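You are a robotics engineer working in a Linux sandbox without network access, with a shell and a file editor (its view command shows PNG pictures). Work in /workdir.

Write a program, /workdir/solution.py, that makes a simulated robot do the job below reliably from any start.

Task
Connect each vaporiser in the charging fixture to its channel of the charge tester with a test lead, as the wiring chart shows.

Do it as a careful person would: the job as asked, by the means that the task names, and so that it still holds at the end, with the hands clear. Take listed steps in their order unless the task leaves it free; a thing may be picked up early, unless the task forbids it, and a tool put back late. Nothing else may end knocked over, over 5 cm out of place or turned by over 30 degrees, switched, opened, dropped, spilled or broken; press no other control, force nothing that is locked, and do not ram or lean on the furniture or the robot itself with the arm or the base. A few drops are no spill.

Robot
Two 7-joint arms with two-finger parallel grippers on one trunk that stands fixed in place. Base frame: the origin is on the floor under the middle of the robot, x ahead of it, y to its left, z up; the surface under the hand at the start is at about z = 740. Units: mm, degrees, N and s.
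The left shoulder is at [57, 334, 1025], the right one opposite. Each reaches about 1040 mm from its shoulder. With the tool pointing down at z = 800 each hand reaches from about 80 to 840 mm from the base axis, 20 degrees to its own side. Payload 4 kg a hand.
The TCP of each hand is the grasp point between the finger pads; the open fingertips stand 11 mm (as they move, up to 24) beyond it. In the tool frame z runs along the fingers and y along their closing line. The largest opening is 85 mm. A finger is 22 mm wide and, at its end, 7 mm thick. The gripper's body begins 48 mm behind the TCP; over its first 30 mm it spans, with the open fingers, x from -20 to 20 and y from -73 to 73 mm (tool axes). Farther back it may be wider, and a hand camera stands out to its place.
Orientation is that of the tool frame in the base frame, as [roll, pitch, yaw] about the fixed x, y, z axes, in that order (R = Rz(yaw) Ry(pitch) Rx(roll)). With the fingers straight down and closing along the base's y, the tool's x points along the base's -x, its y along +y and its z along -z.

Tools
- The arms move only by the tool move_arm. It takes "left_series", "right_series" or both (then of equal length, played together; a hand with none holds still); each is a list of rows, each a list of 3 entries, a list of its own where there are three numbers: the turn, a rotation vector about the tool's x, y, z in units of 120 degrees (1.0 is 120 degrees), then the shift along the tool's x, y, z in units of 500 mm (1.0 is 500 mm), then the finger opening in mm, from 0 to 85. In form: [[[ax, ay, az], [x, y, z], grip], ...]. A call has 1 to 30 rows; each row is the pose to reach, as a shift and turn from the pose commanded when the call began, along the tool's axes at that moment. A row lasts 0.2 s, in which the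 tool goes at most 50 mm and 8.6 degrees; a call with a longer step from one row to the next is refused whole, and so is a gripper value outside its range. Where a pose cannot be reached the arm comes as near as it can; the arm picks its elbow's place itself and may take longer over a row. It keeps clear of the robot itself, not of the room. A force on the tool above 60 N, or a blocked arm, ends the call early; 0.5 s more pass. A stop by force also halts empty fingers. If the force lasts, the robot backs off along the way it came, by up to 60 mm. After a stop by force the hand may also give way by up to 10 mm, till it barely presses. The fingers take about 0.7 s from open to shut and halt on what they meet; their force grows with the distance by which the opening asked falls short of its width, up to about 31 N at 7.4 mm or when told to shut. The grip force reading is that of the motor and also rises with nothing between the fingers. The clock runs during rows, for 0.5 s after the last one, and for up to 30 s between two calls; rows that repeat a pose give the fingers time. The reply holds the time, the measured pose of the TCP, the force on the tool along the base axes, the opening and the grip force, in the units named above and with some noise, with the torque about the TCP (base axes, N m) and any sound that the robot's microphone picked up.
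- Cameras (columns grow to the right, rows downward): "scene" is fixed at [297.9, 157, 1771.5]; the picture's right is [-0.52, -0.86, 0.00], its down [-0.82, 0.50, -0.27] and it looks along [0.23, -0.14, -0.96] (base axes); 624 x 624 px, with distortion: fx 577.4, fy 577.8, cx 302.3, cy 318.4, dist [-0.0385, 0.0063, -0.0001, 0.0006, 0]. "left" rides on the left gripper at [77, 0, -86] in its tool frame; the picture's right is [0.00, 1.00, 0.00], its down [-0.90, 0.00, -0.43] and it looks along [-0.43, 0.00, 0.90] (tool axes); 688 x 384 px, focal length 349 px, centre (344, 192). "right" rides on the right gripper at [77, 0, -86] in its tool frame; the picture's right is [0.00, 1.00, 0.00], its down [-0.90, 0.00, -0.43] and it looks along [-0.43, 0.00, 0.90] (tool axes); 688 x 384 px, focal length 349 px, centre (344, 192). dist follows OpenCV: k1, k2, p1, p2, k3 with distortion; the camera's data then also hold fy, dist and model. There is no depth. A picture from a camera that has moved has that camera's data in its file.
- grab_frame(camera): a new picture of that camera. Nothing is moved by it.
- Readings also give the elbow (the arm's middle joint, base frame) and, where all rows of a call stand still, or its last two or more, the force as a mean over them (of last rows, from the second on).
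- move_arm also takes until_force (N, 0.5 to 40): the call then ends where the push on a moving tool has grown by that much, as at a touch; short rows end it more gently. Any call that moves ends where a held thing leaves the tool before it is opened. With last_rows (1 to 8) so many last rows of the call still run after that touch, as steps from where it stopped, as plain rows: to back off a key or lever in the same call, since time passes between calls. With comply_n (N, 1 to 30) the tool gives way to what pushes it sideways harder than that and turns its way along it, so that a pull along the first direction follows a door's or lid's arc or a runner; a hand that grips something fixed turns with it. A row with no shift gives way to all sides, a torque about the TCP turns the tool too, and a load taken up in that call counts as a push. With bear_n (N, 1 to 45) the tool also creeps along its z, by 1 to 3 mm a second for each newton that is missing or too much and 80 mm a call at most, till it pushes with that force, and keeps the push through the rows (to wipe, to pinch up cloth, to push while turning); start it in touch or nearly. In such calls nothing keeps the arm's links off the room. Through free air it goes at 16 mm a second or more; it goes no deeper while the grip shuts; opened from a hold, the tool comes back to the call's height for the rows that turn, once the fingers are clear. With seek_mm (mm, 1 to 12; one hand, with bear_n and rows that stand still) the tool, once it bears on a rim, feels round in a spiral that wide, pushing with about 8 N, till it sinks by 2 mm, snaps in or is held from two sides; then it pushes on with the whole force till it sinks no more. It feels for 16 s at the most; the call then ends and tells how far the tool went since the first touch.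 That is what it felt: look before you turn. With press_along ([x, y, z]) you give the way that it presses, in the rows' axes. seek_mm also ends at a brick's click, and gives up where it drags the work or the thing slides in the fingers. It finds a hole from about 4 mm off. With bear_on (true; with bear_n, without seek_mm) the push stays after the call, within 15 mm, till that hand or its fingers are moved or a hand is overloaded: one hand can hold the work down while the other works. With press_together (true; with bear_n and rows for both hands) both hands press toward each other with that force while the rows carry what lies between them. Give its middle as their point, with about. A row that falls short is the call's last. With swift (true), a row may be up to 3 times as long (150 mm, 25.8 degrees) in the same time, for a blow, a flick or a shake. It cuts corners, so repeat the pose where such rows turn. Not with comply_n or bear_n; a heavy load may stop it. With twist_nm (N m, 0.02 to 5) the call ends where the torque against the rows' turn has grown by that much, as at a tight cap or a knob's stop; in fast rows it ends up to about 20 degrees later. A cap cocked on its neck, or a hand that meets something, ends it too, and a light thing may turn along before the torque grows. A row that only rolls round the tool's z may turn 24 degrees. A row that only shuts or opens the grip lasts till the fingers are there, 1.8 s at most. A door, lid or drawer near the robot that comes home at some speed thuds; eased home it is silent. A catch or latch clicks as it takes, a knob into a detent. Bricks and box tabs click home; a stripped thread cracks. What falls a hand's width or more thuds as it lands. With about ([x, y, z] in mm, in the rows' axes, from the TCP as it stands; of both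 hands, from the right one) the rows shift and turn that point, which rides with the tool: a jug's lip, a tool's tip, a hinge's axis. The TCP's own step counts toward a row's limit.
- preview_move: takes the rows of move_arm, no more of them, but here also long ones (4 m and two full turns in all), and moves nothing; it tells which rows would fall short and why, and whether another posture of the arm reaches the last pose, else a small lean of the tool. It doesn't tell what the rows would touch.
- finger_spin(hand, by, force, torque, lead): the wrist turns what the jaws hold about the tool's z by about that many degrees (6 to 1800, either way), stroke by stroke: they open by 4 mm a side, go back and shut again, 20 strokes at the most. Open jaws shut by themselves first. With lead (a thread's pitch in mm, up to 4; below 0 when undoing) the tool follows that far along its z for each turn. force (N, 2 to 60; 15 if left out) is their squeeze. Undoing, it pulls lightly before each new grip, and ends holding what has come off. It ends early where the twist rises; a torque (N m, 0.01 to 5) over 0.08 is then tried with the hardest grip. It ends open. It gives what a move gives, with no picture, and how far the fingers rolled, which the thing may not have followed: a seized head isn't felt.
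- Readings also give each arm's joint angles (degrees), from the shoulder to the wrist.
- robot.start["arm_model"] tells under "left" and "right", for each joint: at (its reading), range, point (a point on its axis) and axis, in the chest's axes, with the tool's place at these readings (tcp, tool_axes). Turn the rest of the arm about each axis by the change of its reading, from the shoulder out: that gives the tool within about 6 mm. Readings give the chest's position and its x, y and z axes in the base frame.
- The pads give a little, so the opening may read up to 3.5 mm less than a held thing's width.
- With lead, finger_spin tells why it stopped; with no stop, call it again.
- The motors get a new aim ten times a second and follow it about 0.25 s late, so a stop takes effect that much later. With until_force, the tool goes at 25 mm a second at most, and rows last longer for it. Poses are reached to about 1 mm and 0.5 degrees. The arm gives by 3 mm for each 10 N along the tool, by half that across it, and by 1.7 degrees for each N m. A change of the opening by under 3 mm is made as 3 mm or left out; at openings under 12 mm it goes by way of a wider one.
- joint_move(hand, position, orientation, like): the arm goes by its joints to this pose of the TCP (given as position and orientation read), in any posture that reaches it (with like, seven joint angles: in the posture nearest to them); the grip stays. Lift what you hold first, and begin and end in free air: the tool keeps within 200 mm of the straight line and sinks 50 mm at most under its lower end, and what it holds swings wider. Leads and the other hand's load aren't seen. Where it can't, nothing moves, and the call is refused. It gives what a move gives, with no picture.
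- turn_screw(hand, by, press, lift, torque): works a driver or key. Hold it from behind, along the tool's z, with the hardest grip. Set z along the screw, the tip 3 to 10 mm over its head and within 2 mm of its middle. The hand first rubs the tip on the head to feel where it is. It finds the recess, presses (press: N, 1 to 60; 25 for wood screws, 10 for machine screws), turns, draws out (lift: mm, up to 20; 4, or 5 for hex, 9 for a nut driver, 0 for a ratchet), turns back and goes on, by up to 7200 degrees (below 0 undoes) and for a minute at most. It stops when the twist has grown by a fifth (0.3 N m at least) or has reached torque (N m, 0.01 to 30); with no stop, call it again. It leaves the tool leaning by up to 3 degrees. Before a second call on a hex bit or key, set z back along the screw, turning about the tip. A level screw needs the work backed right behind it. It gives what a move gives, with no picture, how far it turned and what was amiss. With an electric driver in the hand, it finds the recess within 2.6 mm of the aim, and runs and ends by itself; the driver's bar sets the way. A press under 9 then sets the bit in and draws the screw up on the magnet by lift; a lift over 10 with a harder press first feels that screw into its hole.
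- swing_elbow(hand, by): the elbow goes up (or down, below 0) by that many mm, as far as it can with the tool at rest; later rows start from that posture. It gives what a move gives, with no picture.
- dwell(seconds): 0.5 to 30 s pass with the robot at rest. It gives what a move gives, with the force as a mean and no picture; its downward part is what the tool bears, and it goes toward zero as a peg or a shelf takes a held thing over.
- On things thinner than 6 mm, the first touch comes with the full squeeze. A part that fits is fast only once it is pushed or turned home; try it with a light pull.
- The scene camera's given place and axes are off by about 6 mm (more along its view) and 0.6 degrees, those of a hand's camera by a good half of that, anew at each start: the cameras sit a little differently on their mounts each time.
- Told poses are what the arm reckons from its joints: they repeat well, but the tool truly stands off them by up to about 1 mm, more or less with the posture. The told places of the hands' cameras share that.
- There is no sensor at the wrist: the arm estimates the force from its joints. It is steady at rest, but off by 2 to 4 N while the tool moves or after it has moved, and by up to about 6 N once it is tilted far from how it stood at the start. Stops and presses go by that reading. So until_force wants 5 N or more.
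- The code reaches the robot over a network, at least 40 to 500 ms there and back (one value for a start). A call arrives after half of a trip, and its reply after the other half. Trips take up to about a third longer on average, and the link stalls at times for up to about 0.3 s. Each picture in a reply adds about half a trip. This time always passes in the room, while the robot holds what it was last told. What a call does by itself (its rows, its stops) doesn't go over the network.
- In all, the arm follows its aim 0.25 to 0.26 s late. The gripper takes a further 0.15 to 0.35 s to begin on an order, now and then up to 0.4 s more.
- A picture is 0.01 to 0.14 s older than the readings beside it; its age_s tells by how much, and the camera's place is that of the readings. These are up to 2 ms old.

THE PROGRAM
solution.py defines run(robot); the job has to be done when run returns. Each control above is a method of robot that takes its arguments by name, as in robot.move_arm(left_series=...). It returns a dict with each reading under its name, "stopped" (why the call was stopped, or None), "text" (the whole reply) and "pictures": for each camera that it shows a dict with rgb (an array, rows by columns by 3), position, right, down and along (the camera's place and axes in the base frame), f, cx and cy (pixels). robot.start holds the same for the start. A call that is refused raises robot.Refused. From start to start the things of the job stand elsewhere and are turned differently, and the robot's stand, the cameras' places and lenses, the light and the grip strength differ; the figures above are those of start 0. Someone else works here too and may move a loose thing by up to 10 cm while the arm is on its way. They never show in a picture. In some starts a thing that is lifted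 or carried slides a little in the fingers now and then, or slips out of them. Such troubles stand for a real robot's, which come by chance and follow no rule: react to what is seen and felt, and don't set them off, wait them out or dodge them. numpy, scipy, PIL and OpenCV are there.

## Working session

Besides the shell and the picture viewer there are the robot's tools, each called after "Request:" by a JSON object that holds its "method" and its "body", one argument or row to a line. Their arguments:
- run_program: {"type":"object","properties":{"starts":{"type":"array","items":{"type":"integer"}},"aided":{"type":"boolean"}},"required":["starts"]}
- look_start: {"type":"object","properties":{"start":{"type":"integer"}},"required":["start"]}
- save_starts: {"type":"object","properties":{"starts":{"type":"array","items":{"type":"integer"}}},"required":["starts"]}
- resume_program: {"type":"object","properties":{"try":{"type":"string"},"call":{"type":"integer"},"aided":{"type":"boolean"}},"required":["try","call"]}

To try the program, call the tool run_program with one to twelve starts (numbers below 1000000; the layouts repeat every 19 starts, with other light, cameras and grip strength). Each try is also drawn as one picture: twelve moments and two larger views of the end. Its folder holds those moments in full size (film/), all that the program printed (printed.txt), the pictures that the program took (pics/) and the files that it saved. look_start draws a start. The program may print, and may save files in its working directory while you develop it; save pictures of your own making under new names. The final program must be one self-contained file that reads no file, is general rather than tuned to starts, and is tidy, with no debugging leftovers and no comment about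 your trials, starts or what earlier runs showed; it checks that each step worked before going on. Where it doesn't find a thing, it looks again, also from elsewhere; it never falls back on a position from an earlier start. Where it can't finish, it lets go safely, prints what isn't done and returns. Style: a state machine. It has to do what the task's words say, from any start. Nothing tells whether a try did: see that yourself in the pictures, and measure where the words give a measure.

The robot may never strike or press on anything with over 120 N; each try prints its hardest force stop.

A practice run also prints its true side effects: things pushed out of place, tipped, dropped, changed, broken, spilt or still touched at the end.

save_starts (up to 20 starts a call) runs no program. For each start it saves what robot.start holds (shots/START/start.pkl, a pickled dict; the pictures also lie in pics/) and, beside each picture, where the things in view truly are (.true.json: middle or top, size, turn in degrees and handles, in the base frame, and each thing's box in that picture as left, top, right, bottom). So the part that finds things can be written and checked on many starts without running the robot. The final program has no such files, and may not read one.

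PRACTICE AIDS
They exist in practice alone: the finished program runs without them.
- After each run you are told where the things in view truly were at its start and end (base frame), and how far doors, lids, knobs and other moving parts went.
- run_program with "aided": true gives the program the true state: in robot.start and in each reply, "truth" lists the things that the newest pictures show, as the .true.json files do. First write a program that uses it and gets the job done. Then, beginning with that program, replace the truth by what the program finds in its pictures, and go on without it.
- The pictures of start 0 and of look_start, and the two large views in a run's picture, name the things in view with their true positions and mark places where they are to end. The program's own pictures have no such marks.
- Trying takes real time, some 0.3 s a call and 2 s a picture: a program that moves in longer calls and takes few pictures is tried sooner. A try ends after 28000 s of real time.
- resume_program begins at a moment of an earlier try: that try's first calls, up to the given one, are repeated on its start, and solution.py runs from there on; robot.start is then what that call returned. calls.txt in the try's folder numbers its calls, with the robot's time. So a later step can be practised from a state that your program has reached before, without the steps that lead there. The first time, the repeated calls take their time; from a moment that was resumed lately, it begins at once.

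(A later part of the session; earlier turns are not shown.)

```bash
cd /workdir && cat src/f_job.py
```

```text
# ---------------------------------------------------------------- pairing plugs

UNTRACED = 60.0         # cost of pairing two plugs whose cable can't be followed
UNPAIRED = 70.0


@dataclass
class Lead:
    """The plugs taken to be on one cable, by kind; one of them may not have been found."""
    plugs: dict
    sure: bool = False


def pair_plugs(mat_map, plugs, count, strangers):
    """Sorts plugs into so many leads by following their cables. `strangers` lists pairs of places known not to be joined."""
    smalls, larges = ([plug for plug in plugs if plug.kind is kind][:count] for kind in KINDS)
    clear = [plug for plug in smalls + larges if plug.score > 0.7]
    costs = np.full((count, count), UNPAIRED)
    for i, small in enumerate(smalls):
        for j, (large, cost) in enumerate(zip(larges, mat_map.trace(small, larges))):
            tried = any(np.abs(pair - [small.place, large.place]).max() < 15.0 for pair in strangers)
            likely = cost < UNTRACED or (small in clear and large in clear)
            if likely and not tried and np.linalg.norm(small.place - large.place) < SPAN + 8.0:
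                costs[i, j] = min(cost, UNTRACED)
    best = optimize.linear_sum_assignment(costs)
    leads = []
    for i, j in zip(*best):
        if costs[i, j] < UNPAIRED:
            others = costs.copy()
            # With every plug in sight, none can be left without a mate.
            others[i, j] = 3.0 * UNPAIRED if len(clear) == 2 * count else UNPAIRED
            margin = others[optimize.linear_sum_assignment(others)].sum() - costs[best].sum()
            leads.append(Lead({SMALL: smalls[i], LARGE: larges[j]}, margin > 40.0))
    paired = [plug for lead in leads for plug in lead.plugs.values()]
    return leads + [Lead({plug.kind: plug}) for plug in clear if plug not in paired]


# ---------------------------------------------------------------- the job

CARRY_HEIGHT = 105.0    # over the mat; the fingers then clear the loops of connected leads
# Where a plug is aimed, up and to the left of its socket, in each round of pushes.
AIMS = ([(0, 0)], [(0, 0), (2, 0), (-2, 0)], [(0, 0), (0, 1.8), (0, -1.8), (3.5, 0), (-3.5, 0)])
BENDS = (30.0, -24.0, 18.0)     # each undoes most of what the one before has left in a cable


def count_near(places, plug):
    return sum(np.linalg.norm(plug.place - place) < 15.0 for place in places)


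class Job:
    """The state machine. Each state is a method that returns the next one."""

    def __init__(self, robot):
        self.rig = Rig(robot)
        self.rough = None           # rough middle of the vaporiser sockets
        self.rows = {}              # kind -> Row
        self.colours = self.figures = None
        self.links = []             # what the chart asks for: kind -> socket index
        self.seated = {kind: set() for kind in KINDS}
        self.room = self.lead = self.link = self.stroke = None
        self.plugs, self.grasps, self.holds = [], {}, {}
        self.ends = {}              # where the plugs of the lead in work were last let go
        self.strangers = []         # pairs of places whose plugs proved not to be on one cable
        self.misses = []            # places where a plug couldn't be taken
        self.raked = []             # places from which a plug was to be raked out
        self.felt = []              # (kind, index) of the sockets felt at since the last plug went in
        self.make_way = False       # whether the lead in work is only to be laid aside
        self.nose_up = set()        # kinds of plug that sat nose up in the fingers since the last lead was connected
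        self.surveys = self.asides = self.rounds = self.retakes = 0
        self.trouble = None

    def work(self):
        state, refusals = self.begin, 0
        while state is not None:
            try:
                state = state()
            except self.rig.robot.Refused as refusal:
                refusals += 1
                if refusals < 4 and self.room is not None:
                    state = self.clear_up
                elif self.trouble is None:
                    state = self.fail(f"the robot refused a move ({refusal})")
                else:
                    state = None
        if self.trouble is not None:
            names = [self.colours[link[SMALL]] for link in self.open_links] if self.links else ["all"]
            print(f"Not done: {self.trouble}. Vaporisers not connected: {', '.join(names) or 'none'}.")

    def fail(self, trouble):
        self.trouble = trouble
        return self.finish

    @property
    def level(self):
        return np.mean([row.mat for row in self.rows.values()]) if len(self.rows) == 2 else BENCH_HEIGHT

    @property
    def open_links(self):
        return [link for link in self.links if any(index not in self.seated[kind] for kind, index in link.items())]

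    # ---- finding things

    def begin(self):
        for hand in HANDS:
            self.rig.rest(hand)
        return self.find_bench

    def find_bench(self):
        for x, y in ((300, 170), (300, 350), (330, -20), (420, 170), (420, 380), (260, 60)):
            self.rig.move({"left": camera_pose([x, y, 1110.0], 0.0, 46.0),
                           "right": camera_pose([300.0, min(y - 380.0, -190.0), 1110.0], 0.0, 46.0)}, hold=1)
            self.rough = find_fixture(self.rig.look("left"))
            if self.rough is not None:
                self.rough[1] -= SMALL.pitch / 2.0
                return self.calibrate
        return self.fail("the charging fixture wasn't found")

    def survey_poses(self, shift=(0.0, 0.0)):
        """Pairs of poses from which the hand cameras look straight down on the mat, from its left to its right."""
        x, y = (self.rows[SMALL].middle if self.rows else self.rough)[:2] + shift
        return [{"left": camera_pose([x - 150.0, y + left, self.level + 210.0], 90.0, 0.0),
                 "right": camera_pose([x - 150.0, y + right, self.level + 210.0], -90.0, 0.0)}
                for left, right in ((160.0, -290.0), (30.0, -420.0), (-100.0, -550.0))]

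    def calibrate(self):
        """Finds how each hand camera sits from where it sees its own fingers."""
        todo = list(HANDS)
        for poses in self.survey_poses()[1:] + self.survey_poses((-40.0, -40.0)):
            self.rig.move(poses)
            shots = {hand: [] for hand in todo}
            for opening in (30.0, 85.0):
                self.rig.grip(dict.fromkeys(todo, opening))
                for hand in todo:
                    shots[hand].append((self.rig.look(hand), opening))
            for hand in shots:
                mount = fit_mount(shots[hand])
                if mount is not None:
                    self.rig.mount[hand] = mount
                    todo.remove(hand)
            if not todo:
                return self.find_sockets
        return self.fail("the hand cameras couldn't be calibrated")

    def find_sockets(self):
        near = {SMALL: self.rough, LARGE: self.rough - [0.0, 285.0, 0.0]}
        for back, aside in ((130.0, 0.0), (130.0, 0.0), (145.0, 20.0), (125.0, -25.0), (160.0, -50.0), (150.0, 60.0)):
            places = {kind: near[kind] + [-back, aside, 150.0] for kind in KINDS}
            self.rig.move({kind.hand: camera_pose(places[kind], 0.0, 45.0) for kind in KINDS}, hold=1)
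            self.rig.settle()
            for kind in (kind for kind in KINDS if kind not in self.rows):
                view = self.rig.look(kind.hand)
                row = find_row(view, kind, near[kind])
                if row is None:
                    continue
                centred, near[kind] = np.linalg.norm(row.middle - near[kind]) < 20.0, row.middle
                if kind is SMALL:
                    marks = self.colours = vaporiser_colours(view, row)
                else:
                    marks = self.figures = channel_figures(view, row)
                if centred and marks is not None:
                    self.rows[kind] = row
            if len(self.rows) == 2:
                return self.read_wiring
        return self.fail("the sockets weren't found")

    def read_wiring(self):
        x, y = self.rows[LARGE].middle[:2]
        for back, aside, lean in ((120, 105, 68), (120, 55, 72), (120, 165, 72), (150, 105, 62), (90, 0, 66), (150, 200, 76)):
            place = np.array([x - back, y + aside, self.level + 320.0])
            self.rig.move({"right": camera_pose(place, 0.0, lean), "left": Pose([430.0, place[1] + 330.0, 1030.0])}, hold=1)
            wiring = read_chart(self.rig.look("right"), self.figures)
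            if wiring is not None:
                # From the inside out, so that the loops keep off the plugs that still lie on the mat.
                self.links = [{SMALL: index, LARGE: wiring[name]} for index, name in enumerate(self.colours)][::-1]
                self.ends = {kind: self.roomy_place(kind) for kind in KINDS}
                self.rig.move({"right": Pose([430.0, y - 100.0, 1030.0])})
                return self.survey
        return self.fail("the wiring chart couldn't be read")

    def raise_hands(self, hands=HANDS):
        """Lifts hands above everything on the bench."""
        rises = {hand: self.level + 150.0 - self.rig.pose(hand).place[2] for hand in hands}
        poses = {hand: self.rig.pose(hand).shifted(rise * UP) for hand, rise in rises.items() if rise > 15.0}
        if poses:
            self.rig.move(poses)

    def survey(self):
        """Maps the mat with the loose leads on it; each time from a slightly different place."""
        self.surveys += 1
        if self.surveys > 40:
            return self.fail("no lead could be taken and plugged in")
        self.raise_hands()
        self.rig.opening = dict.fromkeys(HANDS, 85.0)
        views = []
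        for poses in self.survey_poses(((0.0, 0.0), (-12.0, -25.0), (12.0, -12.0))[len(self.misses) % 3]):
            if not self.rig.move(poses, hold=1) or any(map(self.rig.contorted, HANDS)):
                self.raise_hands()
                for hand in HANDS:
                    self.rig.rest(hand)
                self.rig.move(poses, hold=1)
            views += [self.rig.look(hand) for hand in HANDS]
        middle = np.round(self.rows[SMALL].middle[:2])
        self.room = Room(MatMap(views, middle - [345.0, 680.0], middle + [80.0, 210.0], self.level), self.rows, self.seated)
        return self.make_room

    def make_room(self):
        """Looks for a plug that lies too near the fixture or the tester to be taken well."""
        seats = [self.seat(kind, index) for kind in KINDS for index in self.seated[kind]]
        self.plugs = self.room.map.plugs(self.room.floor & ~self.room.map.covered_by(seats))
        for plug in sorted(self.plugs, key=lambda plug: plug.place[0]):
            gap = self.rows[SMALL].middle[0] - plug.place[0]
            if plug.score > 0.7 and gap < 60.0 and count_near(self.raked, plug) < 2:
                grasp = self.room.plan_grasp(plug)
                stroke = self.room.plan_rake(plug, gap) if grasp is None or grasp.cost > 18.0 else None
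                if stroke is not None:
                    self.stroke = (plug, *stroke)
                    return self.rake
        return self.choose

    def reach_in(self, paths):
        """Takes hands along their paths; an empty hand without one goes out of the way."""
        x, y, _ = next(iter(paths.values()))[-1].place
        aside = {hand: Pose([max(x - 120.0, 380.0), y + 330.0 * SIDE[hand], self.level + 200.0], 45.0 * SIDE[hand])
                 for hand in (kind.hand for kind in KINDS if kind not in self.holds)}
        return self.rig.move({**aside, **paths}, hold=1)

    def rake(self):
        """Draws a plug into the open with shut fingertips behind it."""
        rig, (plug, pose, pull) = self.rig, self.stroke
        hand, over, back = plug.kind.hand, pose.shifted(12.0 * UP), -pose.matrix[:, 2]
        self.raked.append(plug.place)
        rig.opening[hand] = 0.0
        self.reach_in({hand: [over.shifted(40.0 * back + 80.0 * UP), over.shifted(40.0 * back)]})
        if rig.move({hand: over}, step=5.0, until_force=8.0):
            rig.trim({hand: over})
            rig.move({hand: pose.shifted(-1.0 * UP)}, step=4.0)
            rig.move({hand: pose.shifted(-(pull + 1.0) * unit(pose.yaw) - UP)}, step=5.0, until_force=15.0)
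        rig.move({hand: rig.pose(hand).shifted(10.0 * back + 30.0 * UP)})
        return self.inspect

    def under_next_loop(self, plug):
        """Whether a plug lies where the next lead to be connected will drape its loop."""
        small, large = (self.rows[kind].socket(index) for kind, index in self.open_links[0].items())
        span = np.linalg.norm(small - large)
        reach = [40.0 + 0.42 * math.sqrt(CABLE_LENGTH ** 2 - span ** 2), 30.0 + span / 2.0]
        return np.linalg.norm((plug.place - (small + large) / 2.0)[:2] / reach, 3) < 1.0

    def rated_grasps(self, lead, to_tow):
        """The grasps that there are for the plugs of a lead, and their costs, which grow with each miss."""
        grasps = {kind: self.room.plan_grasp(plug, to_tow) for kind, plug in lead.plugs.items()}
        return grasps, {kind: grasp.cost + 35.0 * count_near(self.misses, grasp.plug) for kind, grasp in grasps.items() if grasp}

    def best_way(self, lead):
        """The rank of a lead, lowest first and below 0 if it can't wait, and the grasps for it, or None.
        With a single grasp the lead is to be towed."""
        places = [plug.place for plug in lead.plugs.values()]
        gap = self.rows[SMALL].middle[0] - max(place[0] for place in places) if len(places) == 2 else 30.0
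        hemmed_in, (grasps, costs) = gap < 50.0, self.rated_grasps(lead, False)
        if len(costs) == 2 and places[0][1] - places[1][1] > HANDS_APART and max(costs.values()) < (45.0 if hemmed_in else 100.0):
            return gap + sum(costs.values()) - 400.0 * any(map(self.under_next_loop, lead.plugs.values())), grasps
        grasps, costs = self.rated_grasps(lead, True)
        if not costs:
            return None
        easier = min(costs, key=costs.get)
        return gap + costs[easier] + (-150.0 if hemmed_in else 100.0), {easier: grasps[easier]}

    def choose(self):
        """Picks the lead to deal with next: those near the sockets first, before loops come to lie over them."""
        ways = [(self.best_way(lead), lead) for lead in pair_plugs(self.room.map, self.plugs, len(self.open_links), self.strangers)]
        ways = sorted(((*way, lead) for way, lead in ways if way is not None), key=lambda way: way[0])
        if not ways:
            self.misses.append(np.zeros(3))
            return self.survey
        _, self.grasps, self.lead = ways[0]
        self.link, self.rounds = self.open_links[0], 0
        self.make_way = len(ways) > 1 and ways[1][0] < 0.0 and self.asides < 2 and not self.seated[SMALL]
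        return self.pick

    # ---- taking a lead

    def pick(self):
        """Looks at the chosen plugs again from close above, and takes them."""
< truncated lines 285-354 >
... - 330.0) / 2.0, 0.0, 45.0)
        rig.move({hand: rig.pose(hand).shifted(25.0 * UP) for hand in HANDS}, step=25.0)
        if all(map(self.holding, KINDS)):
            rig.move({hand: rig.pose(hand).shifted(SIDE[hand] * inward + (CARRY_HEIGHT - 29.0) * UP) for hand in HANDS}, step=25.0)
        self.asides += self.make_way
        if self.make_way or not self.held_square:
            return self.clear_up
        return self.gauge if self.lead.sure else self.tug

    def draw_taut(self, middle, heading, bend=0.0):
        """Draws the hands gently apart above a line. False if no cable holds them back."""
        middle = np.r_[middle[:2], self.level + CARRY_HEIGHT]
        self.rig.move(stretched(self.holds, middle, heading, SPAN - 18.0, bend), step=25.0)
        return not self.rig.move(stretched(self.holds, middle, heading, SPAN + 22.0, bend), step=2.0, until_force=6.0)

    def tug(self):
        """Feels whether the hands hold one and the same lead."""
        rig, middle = self.rig, np.mean([hold.plug.place for hold in self.holds.values()], axis=0)
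        middle[0] = np.clip(middle[0], 340.0, self.rows[SMALL].middle[0] - 85.0)
        joined = self.draw_taut(middle, 90.0)
        rig.move({hand: rig.pose(hand).shifted([0.0, -35.0 * SIDE[hand], 0.0]) for hand in HANDS})
        if not self.held_square:
            return self.clear_up
        return self.gauge if joined else self.part

    def part(self):
        """Puts two plugs back that aren't on one cable."""
        small, large = (self.holds[kind].plug.place for kind in KINDS)
        self.strangers.append(np.array([self.set_down(SMALL, small, large), self.set_down(LARGE, large, small)]))
        return self.clear_up

    def tow(self):
        """Draws a lead by the plug in hand until its other plug lies in the open."""
        rig, (kind, hold) = self.rig, next(iter(self.holds.items()))
        held, other = hold.plug, OTHER[kind]
        stuck = self.lead.plugs.get(other)
        if stuck is None:
            place = [self.rows[other].middle[0] - 15.0, held.place[1] + SIDE[other.hand] * (SPAN - 20.0), held.place[2]]
            stuck = Plug(other, np.array(place), 90.0 * SIDE[other.hand])
        end, freed = self.room.plan_tow(held, stuck)
        self.ends[other] = stuck.place
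        if end is None:
            self.misses.append(held.place)
            return self.clear_up
        way = (end - stuck.place) * [1.0, 1.0, 0.0]
        inward = (stuck.place - held.place) / np.linalg.norm(stuck.place - held.place)
        slack = stuck.place + (TOW_SPAN - 15.0) * way / np.linalg.norm(way) + TOW_HEIGHT * UP
        raised = rig.pose(kind.hand).shifted(25.0 * UP)
        rig.move({kind.hand: [raised, raised.shifted(40.0 * inward + [-30.0, 0.0, 85.0]), hold.pose(slack, heading_of(way))]}, step=25.0)
        rig.move({kind.hand: hold.pose(end, heading_of(way))}, step=5.0, until_force=10.0)
        if self.holding(kind):
            self.set_down(kind, end, freed)
        return self.clear_up

    # ---- plugging it in

    def before_socket(self, kind, gap, up=0.0, left=0.0):
        """The pose that holds a plug's nose so far before its socket."""
        row = self.rows[kind]
        place = self.seat(kind, self.link[kind]).point(-kind.nose - gap, left) + up * UP
        return self.holds[kind].pose(place, row.heading)

    def seat(self, kind, index):
        """A plug as it sits in a socket."""
        row = self.rows[kind]
        place = row.socket(index) - kind.length / 2.0 * unit(row.heading)
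        return Plug(kind, np.r_[place[:2], self.level + SOCKET_HEIGHT], row.heading)

    def waiting_poses(self, back=135.0, outward=0.0):
        """Poses before the sockets in which the cameras see the held plugs against the mat."""
        places = {kind: self.rows[kind].socket(index) + [-back, outward * SIDE[kind.hand], CARRY_HEIGHT - 20.0]
                  for kind, index in self.link.items()}
        places[LARGE][1] = min(places[LARGE][1], places[SMALL][1] - 200.0)
        return {kind.hand: Pose(places[kind], 0.0, -10.0) for kind in self.holds}

    def gauge(self):
        """Carries the plugs before their sockets and looks whether they have moved in the fingers.
        A small move is allowed for; after a large one the lead is taken anew, each time with more allowed."""
        views, fits = {kind: [] for kind in self.holds}, {}
        for back, outward in ((135.0, 0.0), (150.0, 10.0), (132.0, 25.0)):
            if not self.rig.move(self.waiting_poses(back, outward), step=25.0, hold=1) or not self.held_square:
                return self.clear_up
            for kind in list(views):
                views[kind].append(self.rig.look(kind.hand))
                fits[kind] = fit_held_plug(views[kind], kind, self.holds[kind].inside, self.holds[kind].tilt)
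                if fits[kind] is not None and fits[kind][1] < 1.3:
                    del views[kind]
            if not views:
                break
        moves = {kind: fits[kind] for kind in views if fits[kind] is not None}
        self.holds.update({kind: self.holds[kind].moved(change) for kind, (change, _) in moves.items()})
        self.nose_up |= {kind for kind in moves if self.holds[kind].tilt < -4.0}
        if any(shift > 5.5 + 1.5 * self.retakes or self.holds[kind].tilt < -7.0 for kind, (_, shift) in moves.items()):
            self.retakes += 1
            return self.clear_up
        self.holds.update({kind: self.holds[kind].for_push() for kind in moves})
        return self.insert

    @property
    def in_turn(self):
        """The kind of plug to be plugged in next."""
        return SMALL if SMALL in self.holds else LARGE

    def push_home(self, kind, up, left):
        """One straight push at a socket. True if the plug snapped in."""
        rig, hand, force = self.rig, kind.hand, 38.0 if self.rounds > 1 else 28.0
        start = self.before_socket(kind, 5.0, up, left)
        rig.move({hand: start})
        rig.trim({hand: start})
        rig.move({hand: start.shifted((16.0 + force / 1.8) * unit(self.rows[kind].heading))}, step=2.0, until_force=force)
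        return rig.heard("snap")

    def insert(self):
        rig, kind = self.rig, self.in_turn
        rig.move({kind.hand: self.before_socket(kind, 12.0, 25.0)}, step=25.0)
        for up, left in AIMS[self.rounds]:
            if not self.held_square:
                break
            if self.push_home(kind, up, left):
                return self.release
            rig.move({kind.hand: rig.pose(kind.hand).shifted(-10.0 * unit(self.rows[kind].heading))})
        rig.move({kind.hand: [self.before_socket(kind, 12.0, 25.0), self.waiting_poses()[kind.hand]]}, step=25.0)
        if not self.holding(kind):
            # The plug may have stuck in the socket.
            self.seated[kind].add(self.link[kind])
            self.forget_lost()
            return self.unplug
        self.rounds += 1
        return self.gauge if self.rounds < len(AIMS) else self.clear_up

    def let_go_of(self, kind):
        """Opens the fingers just enough to leave a seated plug, and lifts them away."""
        self.rig.grip({kind.hand: kind.width + 9.0})
        del self.holds[kind]
        pose = self.rig.pose(kind.hand).shifted([-5.0, 0.0, 45.0])
        self.rig.move({kind.hand: [pose, pose.shifted([-40.0, 70.0 * SIDE[kind.hand], 70.0])]})

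    def release(self):
        kind = self.in_turn
        self.seated[kind].add(self.link[kind])
        self.ends[kind] = self.seat(kind, self.link[kind]).point(-30.0)
        self.rounds, self.felt = 0, []
        self.let_go_of(kind)
        if self.holds:
            return self.gauge
        self.nose_up, self.retakes = set(), 0
        return self.clear_up

    # ---- when something has gone amiss

    def forget_lost(self):
        """Opens and raises each hand that no longer has its plug."""
        for kind in [kind for kind in self.holds if not self.holding(kind)]:
            self.ends[kind] = self.end_of(kind)
            del self.holds[kind]
            self.rig.grip({kind.hand: 30.0})
            self.raise_hands([kind.hand])

    def clear_up(self):
        """Leaves the hands empty and every lead either connected or loose."""
        self.forget_lost()
        half_done = [link for link in self.open_links if any(index in self.seated[kind] for kind, index in link.items())]
        if len(self.holds) == 2:
            return self.put_back
        if self.link in half_done:
            return self.unplug
        for kind in list(self.holds):
            self.set_down(kind, self.roomy_place(kind), self.ends[OTHER[kind]])
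        self.link = half_done[0] if half_done else None
        return self.unplug if half_done else self.inspect

    def roomy_place(self, kind):
        return self.rows[kind].middle + [-130.0, 45.0 if kind is SMALL else -95.0, 0.0]

    def leave_on_mat(self, poses):
        """Lowers hands to these poses or until they touch, lets their plugs go and takes them up again."""
        rig = self.rig
        rig.move({hand: pose.shifted(22.0 * UP) for hand, pose in poses.items()}, step=25.0)
        for kind in [kind for kind in self.holds if kind.hand in poses]:
            rig.move({kind.hand: poses[kind.hand]}, step=4.0, until_force=7.0)
            self.ends[kind] = self.end_of(kind)
            del self.holds[kind]
        rig.grip({hand: rig.width(hand) + 9.0 for hand in poses})
        clear = {hand: rig.pose(hand).shifted(-30.0 * pose.matrix[:, 2]) for hand, pose in poses.items()}
        rig.move({hand: [pose, pose.shifted(80.0 * UP)] for hand, pose in clear.items()})

    def set_down(self, kind, wanted, anchor):
        """Leaves one held plug on a free spot of the mat, and returns that place."""
        spot = self.room.free_spot(self.holds[kind].plug, wanted, anchor)
        pose, now = self.holds[kind].pose(spot.place, spot.heading), self.rig.pose(kind.hand)
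        self.rig.move({kind.hand: pose.shifted(max(now.place[2] - pose.place[2], 25.0) * UP)}, step=25.0)
        self.leave_on_mat({kind.hand: pose})
        return spot.place

    def put_back(self):
        """Lays the lead down drawn straight: a cable keeps its bends, and they would lift or roll its plugs.
        For a plug that lay on its side, the cable is first bent to and fro to take out any kink."""
        rig = self.rig
        on_side = [kind for kind in KINDS if rig.width(kind.hand) < kind.height + 1.2]
        toppled = {kind: replace(hold, roll=TOPPLE * SIDE[kind.hand]) if kind in on_side else hold for kind, hold in self.holds.items()}
        middle, heading = self.room.free_line(toppled, np.mean([self.roomy_place(kind) for kind in KINDS], axis=0))
        for bend in BENDS if on_side else ():
            if not self.draw_taut(middle, heading, bend) or not all(map(self.holding, KINDS)):
                break
        self.holds = toppled
        joined = self.draw_taut(middle, heading)
        if not all(map(self.holding, KINDS)):
            return self.clear_up
        if not joined:
            return self.part
        self.leave_on_mat({hand: rig.pose(hand).shifted((middle[2] - self.level - CARRY_HEIGHT) * UP) for hand in HANDS})
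        return self.clear_up

    def take_seated(self, kind, index):
        """Shuts the fingers on a plug in its socket. False if none is there."""
        self.raise_hands()
        plug = self.seat(kind, index)
        pose = Pose(plug.point(-kind.setback) + (fingertip(kind.width) - 3.5) * UP, plug.heading)
        self.reach_in({kind.hand: [pose.shifted([-10.0, 0.0, 100.0])]})
        return not self.take({kind: Grasp(plug, pose, kind.width + 9.0, 0.0)})

    def unplug(self):
        """Frees a seated end of a lead, so that the lead can be taken as a whole again."""
        kind = SMALL if self.link[SMALL] in self.seated[SMALL] else LARGE
        self.seated[kind].discard(self.link[kind])
        if not self.take_seated(kind, self.link[kind]):
            self.raise_hands()
            return self.clear_up
        self.rig.move({kind.hand: self.before_socket(kind, 25.0)}, step=4.0)
        self.rig.move(self.waiting_poses(), step=25.0)
        return self.clear_up

    # ---- the end

    def odd_sockets(self, view, kind):
        """The sockets of a row that don't look as they should: either empty, or with a plug
        that stands straight and as deep as its neighbours."""
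        seats = [self.seat(kind, index) for index in range(5)]
        ends = np.array([overhang(view, seat) for seat in seats])
        deep = np.abs(ends - np.nanmedian(np.r_[ends, 0.0])) < 1.3
        fine = [deep[index] and abs(skew(view, seat)) < 2.8 if index in self.seated[kind] else np.isnan(ends[index])
                for index, seat in enumerate(seats)]
        return [(kind, index) for index in range(5) if not fine[index]]

    def inspect(self):
        """Looks down on the sockets, from a second place too if any of them looks odd."""
        rig = self.rig
        self.raise_hands()
        rig.opening = dict.fromkeys(HANDS, 85.0)
        doubtful = list(itertools.product(KINDS, range(5)))
        for back, aside in ((28.0, 0.0), (45.0, 15.0)):
            if doubtful:
                rig.move({kind.hand: camera_pose(row.middle + [-back, aside * SIDE[kind.hand], 240.0], 90.0 * SIDE[kind.hand], 0.0)
                          for kind, row in self.rows.items()}, hold=1)
                doubtful = [socket for kind in KINDS for socket in self.odd_sockets(rig.look(kind.hand), kind) if socket in doubtful]
        unfelt = [socket for socket in doubtful if socket not in self.felt]
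        if unfelt:
            kind, index = unfelt[0]
            self.felt.append((kind, index))
            if index in self.seated[kind]:
                return self.press_again
            # A plug where none should be is taken out again.
            self.seated[kind].add(index)
            return self.clear_up
        if self.open_links:
            return self.survey
        return self.fail(f"{len(doubtful)} of the plugs may not be fully home") if doubtful else self.finish

    def press_again(self):
        """Feels for a plug that doesn't look home, and pushes it in if it is there."""
        rig, (kind, index) = self.rig, self.felt[-1]
        if not self.take_seated(kind, index):
            self.seated[kind].discard(index)
            self.ends[kind] = self.seat(kind, index).point(-100.0)
            return self.clear_up
        rig.move({kind.hand: rig.pose(kind.hand).shifted(24.0 * unit(self.rows[kind].heading))}, step=2.0, until_force=28.0)
        self.let_go_of(kind)
        return self.inspect

    def finish(self):
        """Lets go of whatever is still held and takes the hands away."""
        for kind in list(self.holds):
            self.set_down(kind, self.roomy_place(kind), self.ends[OTHER[kind]])
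        self.raise_hands()
        self.rig.move({hand: Pose([400.0, 240.0 * SIDE[hand], self.level + 280.0], 30.0 * SIDE[hand]) for hand in HANDS})
        return None
```

```bash
cd /workdir && sed -n 283,358p src/f_job.py; cat src/e_room.py
```

```text
    def pick(self):
        """Looks at the chosen plugs again from close above, and takes them."""
        rig = self.rig
        rig.opening.update({kind.hand: 50.0 for kind in self.grasps})
        above = {kind.hand: grasp.pose.shifted(70.0 * UP) for kind, grasp in self.grasps.items()}
        if not self.reach_in({hand: [pose.shifted(50.0 * UP), pose] for hand, pose in above.items()}):
            return self.missed(self.grasps)
        for kind, grasp in self.grasps.items():
            plug, place = grasp.plug, np.round(grasp.plug.place[:2])
            close_up = MatMap([rig.look(kind.hand)], place - 55.0, place + 55.0, self.level)
            seen = fit_plug(close_up.views[0], close_up.whites[0], plug, (-8, 0, 8), 4.0)
            still_there = seen.score > min(0.6, 0.72 * plug.score)
            grasp = self.room.plan_grasp(seen, len(self.grasps) == 1, close_up, kind in self.nose_up) if still_there else None
            if grasp is None:
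                return self.missed([kind])
            self.grasps[kind] = grasp
        blocked = self.take(self.grasps)
        if blocked:
            return self.missed(blocked)
        return self.lift if len(self.holds) == 2 else self.tow

    def take(self, grasps):
        """Lowers the fingers around plugs and shuts them. Returns the kinds for which that failed."""
        rig, poses = self.rig, {kind.hand: grasp.pose for kind, grasp in grasps.items()}
        rig.grip({kind.hand: grasp.opening for kind, grasp in grasps.items()})
        start = {hand: pose.shifted(45.0 * UP) for hand, pose in poses.items()}
        rig.move(start)
        rig.trim(start)
        rig.move({hand: pose.shifted(2.5 * UP) for hand, pose in poses.items()}, step=5.0, until_force=7.0)
        if any(rig.pose(hand).place[2] > pose.place[2] + 4.5 for hand, pose in poses.items()):
            return list(grasps)
        rig.move(poses)
        rig.trim({hand: pose for hand, pose in poses.items() if not pose.roll})
        return self.shut(grasps)

    def shut(self, grasps):
        """Shuts the fingers on plugs, or opens them again if any of these isn't caught. Returns those kinds."""
        rig = self.rig
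        rig.grip({kind.hand: 0.0 for kind in grasps})
        failed = [kind for kind in grasps if not self.holding(kind)]
        if failed:
            rig.grip({kind.hand: grasp.opening for kind, grasp in grasps.items()})
            return failed
        for kind, grasp in grasps.items():
            inside = rig.pose(kind.hand).to_tool(grasp.plug.place) * [1.0, 0.0, 1.0]
            # A plug turns only a little with pads that lean sideways.
            self.holds[kind] = Hold(grasp.plug, inside, grasp.pose.tilt, 0.7 * grasp.pose.roll)
        return []

    def holding(self, kind):
        """Whether a hand has its plug, and nothing more, between its fingers."""
        return kind.height - 1.2 < self.rig.width(kind.hand) < math.hypot(kind.width, kind.height) + 0.6

    @property
    def held_square(self):
        """Whether the plugs in hand are gripped by their narrow sides, as they must be to go in."""
        return all(abs(self.rig.width(kind.hand) - kind.width) < 1.2 for kind in self.holds)

    def end_of(self, kind):
        """Where that end of the lead in work is."""
        return self.rig.pose(kind.hand).to_base(self.holds[kind].inside) if kind in self.holds else self.ends[kind]

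    def missed(self, kinds):
        self.misses += [self.grasps[kind].plug.place for kind in kinds]
        self.raise_hands([kind.hand for kind in self.grasps])
        return self.clear_up

    def lift(self):
        """Raises the lead, slack, so that it doesn't bring connected loops up to the fingers."""
        rig, across = self.rig, self.holds[LARGE].plug.place - self.holds[SMALL].plug.place
        span = np.linalg.norm(across)
        inward = across / span * np.clip((span - 330.0) / 2.0, 0.0, 45.0)
        rig.move({hand: rig.pose(hand).shifted(25.0 * UP) for hand in HANDS}, step=25.0)
        if all(map(self.holding, KINDS)):
            rig.move({hand: rig.pose(hand).shifted(SIDE[hand] * inward + (CARRY_HEIGHT - 29.0) * UP) for hand in HANDS}, step=25.0)
        self.asides += self.make_way


# ---------------------------------------------------------------- room for the gripper

TALL = 115.0            # assumed height of anything else that stands on the mat
FINGER = 7.0            # thickness of a fingertip
HANDS_APART = 230.0     # least distance of two plugs that the hands can take together
TOW_HEIGHT = 150.0      # a lead is towed by one plug held this high, with the other
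TOW_SPAN = 410.0        # trailing this far behind
TOPPLE = 40.0           # lean that lets a plug fall from its side onto its face
SHOULDER = np.array([57.0, 334.0, 1025.0])
WRIST = np.array([0.0, 0.0, -309.5])


def within_reach(hand, pose):
    """Whether the wrist is neither too near its shoulder nor too far from it."""
    return 262.0 < np.linalg.norm(pose.to_base(WRIST) - SHOULDER * [1.0, SIDE[hand], 1.0]) < 720.0


def gripper_hull(opening):
    """Points on the outside of the fingers, their links and the camera, in the tool frame."""
    half, rise = opening / 2.0, np.arange(0.0, 112.0, 3.0)
    levels = [0.0, 10.0, 37.0, 45.0, 51.0, 87.0, 111.0]
    across = np.interp(rise, levels, half + np.array([7.0, 14.0, 17.0, 31.0, 31.0, 61.0 - half / 2.0, 61.0 - half / 2.0]))
    along = np.interp(rise, levels, [11.0, 11.0, 11.0, 20.0, 20.0, 20.0, 45.0])
    shares = [(a, b) for a in (-1.0, 0.0, 1.0) for b in (-1.0, -0.5, 0.0, 0.5, 1.0)]
    rings = [np.c_[a * along, b * across, fingertip(opening) - rise] for a, b in shares]
    camera = [CAMERA_PLACE + [25.0 * a, 25.0 * b, 24.0] for a, b in shares]
    return np.concatenate(rings + [camera])


def fingertip_sweep(opening, width):
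    """Points that the ends of the fingers pass over as they shut on a thing of this width."""
    lefts = np.arange(width / 2.0 + 1.0, opening / 2.0 + FINGER + 0.1, 1.0)
    return np.array([(x, side * y, fingertip(opening)) for x in (-7.0, -3.5, 0.0, 3.5, 7.0) for y in lefts for side in (-1, 1)])


@dataclass
class Grasp:
    plug: Plug
    pose: Pose
    opening: float
    cost: float


@dataclass
class Hold:
    """A plug between the fingers: where its middle is in the tool frame, and the tool's lean that holds it level."""
    plug: Plug
    inside: np.ndarray
    tilt: float
    roll: float

    def pose(self, place, heading):
        pose = Pose(place, wrist_yaw(self.plug.kind.hand, heading), self.tilt, self.roll)
        return pose.shifted(-pose.matrix @ self.inside)

    def moved(self, change):
        """The hold after the plug has shifted along the tool's x and z and dipped its nose."""
        return replace(self, inside=self.inside + [change[0], 0.0, change[1]], tilt=float(np.clip(self.tilt + change[2], -25.0, 25.0)))

    def for_push(self):
        """The hold to aim by. A push dips the nose a little, and before the sockets the hand can lean only so far;
        then the plug's tip is what has to meet the socket."""
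        tip, tilt = held_outline(self.plug.kind)[0], float(np.clip(self.tilt + 1.5, -0.5, 22.0))
        turned = Pose(self.inside, 0.0, self.tilt).matrix - Pose(self.inside, 0.0, tilt).matrix
        return replace(self, inside=self.inside + tip @ turned, tilt=tilt)


def stretched(holds, middle, heading, span, bend=0.0):
    """The poses that hold the plugs of a lead back to back on a line, so far apart and so far turned off it."""
    return {kind.hand: hold.pose(middle + SIDE[kind.hand] * span / 2.0 * unit(heading),
                                 heading + 90.0 * (SIDE[kind.hand] - 1.0) + bend * SIDE[kind.hand])
            for kind, hold in holds.items()}


class Room:
    """How high the fixture, the tester, seated plugs and other things stand over each cell of a map."""

    def __init__(self, mat_map, rows, seated):
        self.map, self.level = mat_map, mat_map.level
        heights, behind = np.zeros(mat_map.bare.shape), np.zeros(mat_map.bare.shape, bool)
        for kind, row in rows.items():
            ahead, left = ((mat_map.points - row.middle) @ unit(row.heading + turn) for turn in (0.0, 90.0))
            heights[(ahead > 0.0) & (np.abs(left) < kind.housing[0])] = kind.housing[1]
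            behind |= (ahead > 0.0) & (np.abs(left) < kind.housing[0] + 25.0)
            for index in seated[kind]:
                beside = np.abs(left - (2 - index) * kind.pitch) < kind.width / 2.0
                heights[beside & (ahead <= 0.0) & (ahead > -45.0)] = SOCKET_HEIGHT + kind.height / 2.0
        extent = mat_map.extent()
        others = wider_than(mat_map.seen & ~mat_map.bare & ~behind, 27)
        self.floor = ndimage.minimum_filter(extent & ~others, 9) & ~behind
        heights[others & ndimage.minimum_filter(extent, 21)] = TALL
        self.heights = ndimage.maximum_filter(heights, 3)
        self.berth = ndimage.maximum_filter(heights, 7)

    def plan_grasp(self, plug, to_tow=False, close_up=None, nose_up=False):
        """The best way to take a plug by its sides, or None. Leaning the tool keeps it off the fixture
        and the wrist off the shoulder; the fingertips stay above any lead that lies beside the plug.
        A plug that isn't to be plugged in may be taken nearer to its nose. One that lies nose up is
        taken with a lean, since before a socket the hand can lean forward but not back."""
        kind, mat_map, best = plug.shape, close_up or self.map, None
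        clutter = mat_map.clutter(plug)
        tips = [(x, y * (kind.width / 2.0 + FINGER), fingertip(kind.width)) for x in (-9.0, 9.0) for y in (-1.0, 1.0)]
        holds = [(0, 0.0), (10, 0.0), (20, 0.0)] + [(0, 8.0), (-7, 8.0)] * to_tow
        for roll, (tilt, forward), play in itertools.product((0, 4, -4, 8, -8, 11, -11, 13, -13), holds, (5.0, 3.0, 2.0)):
            opening, spot = kind.width + 2.0 * play, plug.point(forward - kind.setback)
            pose = Pose(spot, wrist_yaw(kind.hand, plug.heading), tilt, roll)
            pose = pose.shifted(spot - pose.to_base([0.0, 0.0, fingertip(opening)]))
            hull = pose.to_base(gripper_hull(opening))
            # Leaning fingers need all the depth they can get, so the lower one rests on the mat.
            sink = min(pose.to_base(tips)[:, 2].min() - self.level + (0.8 if roll else -0.7),
                       mat_map.headroom(clutter, pose.to_base(fingertip_sweep(opening, kind.width))) - 0.6,
                       self.map.headroom(self.heights, hull))
            pose = pose.shifted(-sink * UP)
            pads = pose.to_base([[0.0, side * kind.width / 2.0, fingertip(kind.width)] for side in (-1, 1)])
            bite = self.level + kind.height - pads[:, 2].max()
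            tight = self.map.headroom(self.berth, hull) < sink + 1.0
            cost = (3.0 * max(kind.height - 0.7 - bite, 0.0) + 0.16 * roll ** 2 + 0.4 * abs(tilt) + 2.0 * (5.0 - play)
                    + 0.5 * forward + 12.0 * tight + 20.0 * (nose_up and tilt < 10))
            if bite > 3.0 and within_reach(kind.hand, pose) and (best is None or cost < best.cost):
                best = Grasp(plug, pose, opening, cost)
        return best

    def crowding(self, plug):
        """For each cell, how badly the plug would be hemmed in if it lay there instead."""
        def shortfall(free, wanted):
            return np.maximum(wanted - cv2.distanceTransform(free.astype(np.uint8), cv2.DIST_L2, 5), 0.0)

        points, shoulder = self.map.points[..., :2], SHOULDER[:2] * [1.0, SIDE[plug.kind.hand]]
        clutter = self.map.clutter(plug)
        return (shortfall(clutter == 0.0, 26.0) + 2.0 * shortfall(clutter <= CABLE, 28.0)
                + shortfall(self.floor & self.map.seen, 30.0) + shortfall(self.heights < SMALL.housing[1], 75.0)
                + np.maximum(275.0 - np.linalg.norm(points - shoulder, axis=2), 0.0))

    def free_spot(self, plug, wanted, anchor):
        """Where to lay a plug: near a wanted place, with room for the fingers, and so far from
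        the other end of its lead, which is at the anchor, that there is only a little slack."""
        points = self.map.points[..., :2]
        span = np.linalg.norm(points - anchor[:2], axis=2)
        cost = (np.linalg.norm(points - wanted[:2], axis=2) + 12.0 * self.crowding(plug)
                + 30.0 * np.maximum(span - (SPAN - 35.0), 0.0) + 4.0 * np.maximum(SPAN - 65.0 - span, 0.0))
        place = np.r_[points[np.unravel_index(cost.argmin(), cost.shape)], self.level + plug.kind.height / 2.0]
        return Plug(plug.kind, place, heading_of(place - anchor))

    def free_line(self, holds, wanted):
        """Where to lay a lead straight whose plugs are both held: its middle, near a wanted place, and its heading."""
        crowdings, lines = {kind: self.crowding(hold.plug) for kind, hold in holds.items()}, []
        for back, left, turn in itertools.product(range(-45, 181, 15), range(-90, 91, 15), range(-20, 21, 10)):
            middle = np.r_[wanted[:2] + [-back, left], self.level + LARGE.height / 2.0]
            crowding = sum(crowdings[kind][self.map.cell(middle + SIDE[kind.hand] * SPAN / 2.0 * unit(90.0 + turn))] for kind in holds)
            lines.append((12.0 * crowding + math.hypot(back, left) + abs(turn), middle, 90.0 + turn))

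        def fits(hand, pose):
            berth = np.concatenate([pose.to_base(gripper_hull(30.0) - [0.0, 0.0, rise]) for rise in (0.0, 80.0)])
            return within_reach(hand, pose) and self.map.headroom(self.berth, berth) > 0.0

        lines = [line[1:] for line in sorted(lines, key=lambda line: line[0])]
        return next((line for line in lines if all(fits(*pair) for pair in stretched(holds, *line, SPAN).items())), lines[0])

    def plan_rake(self, plug, gap):
        """The pose in which shut fingertips stand on the mat just beyond a plug or its cable, and how far
        to draw them back from there to widen its gap to the sockets; None if they don't fit in."""
        kind, facing = plug.kind, float(np.clip(wrap(2.0 * plug.heading + 180.0) / 2.0, -20.0, 20.0))
        spots = [plug.point(-kind.length / 2.0 - RELIEF - 6.0), plug.place + (kind.width / 2.0 - 1.0) * unit(facing)]
        for spot, beyond, tilt in itertools.product(spots, (4.5, 2.5), (25.0, 35.0, 15.0)):
            pose = Pose(np.r_[spot[:2], self.level] + beyond * unit(facing), facing, tilt)
            pose = pose.shifted(-pose.matrix @ [11.0, 0.0, fingertip(0.0)])
            if self.map.headroom(self.heights, pose.to_base(gripper_hull(0.0))) > 0.0 and within_reach(kind.hand, pose):
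                pulls = np.arange(max(58.0, gap + 10.0), 81.0, 2.0) - gap
                costs = self.crowding(plug)[self.map.cell(plug.place - np.multiply.outer(pulls, unit(facing)))]
                return pose, pulls[costs.argmin()]
        return None

    def plan_tow(self, held, stuck):
        """Where to carry a held plug so that the lead's other plug is drawn to a free place, and that place."""
        crowding, hand, best = self.crowding(stuck), held.kind.hand, (np.inf, None, None)
        for turn, pull in itertools.product(range(-45, 46, 5), range(40, 161, 15)):
            way = unit(90.0 * SIDE[hand] + turn)
            freed, end = stuck.place + pull * way, stuck.place + (pull + TOW_SPAN) * way + TOW_HEIGHT * UP
            cost = 12.0 * crowding[self.map.cell(freed)] + pull + abs(turn)
            over_mat = self.floor[self.map.cell(end)]
            if over_mat and within_reach(hand, Pose(end + 20.0 * UP, heading_of(way))) and cost < best[0]:
                best = (cost, end, freed)
        return best[1:]
```

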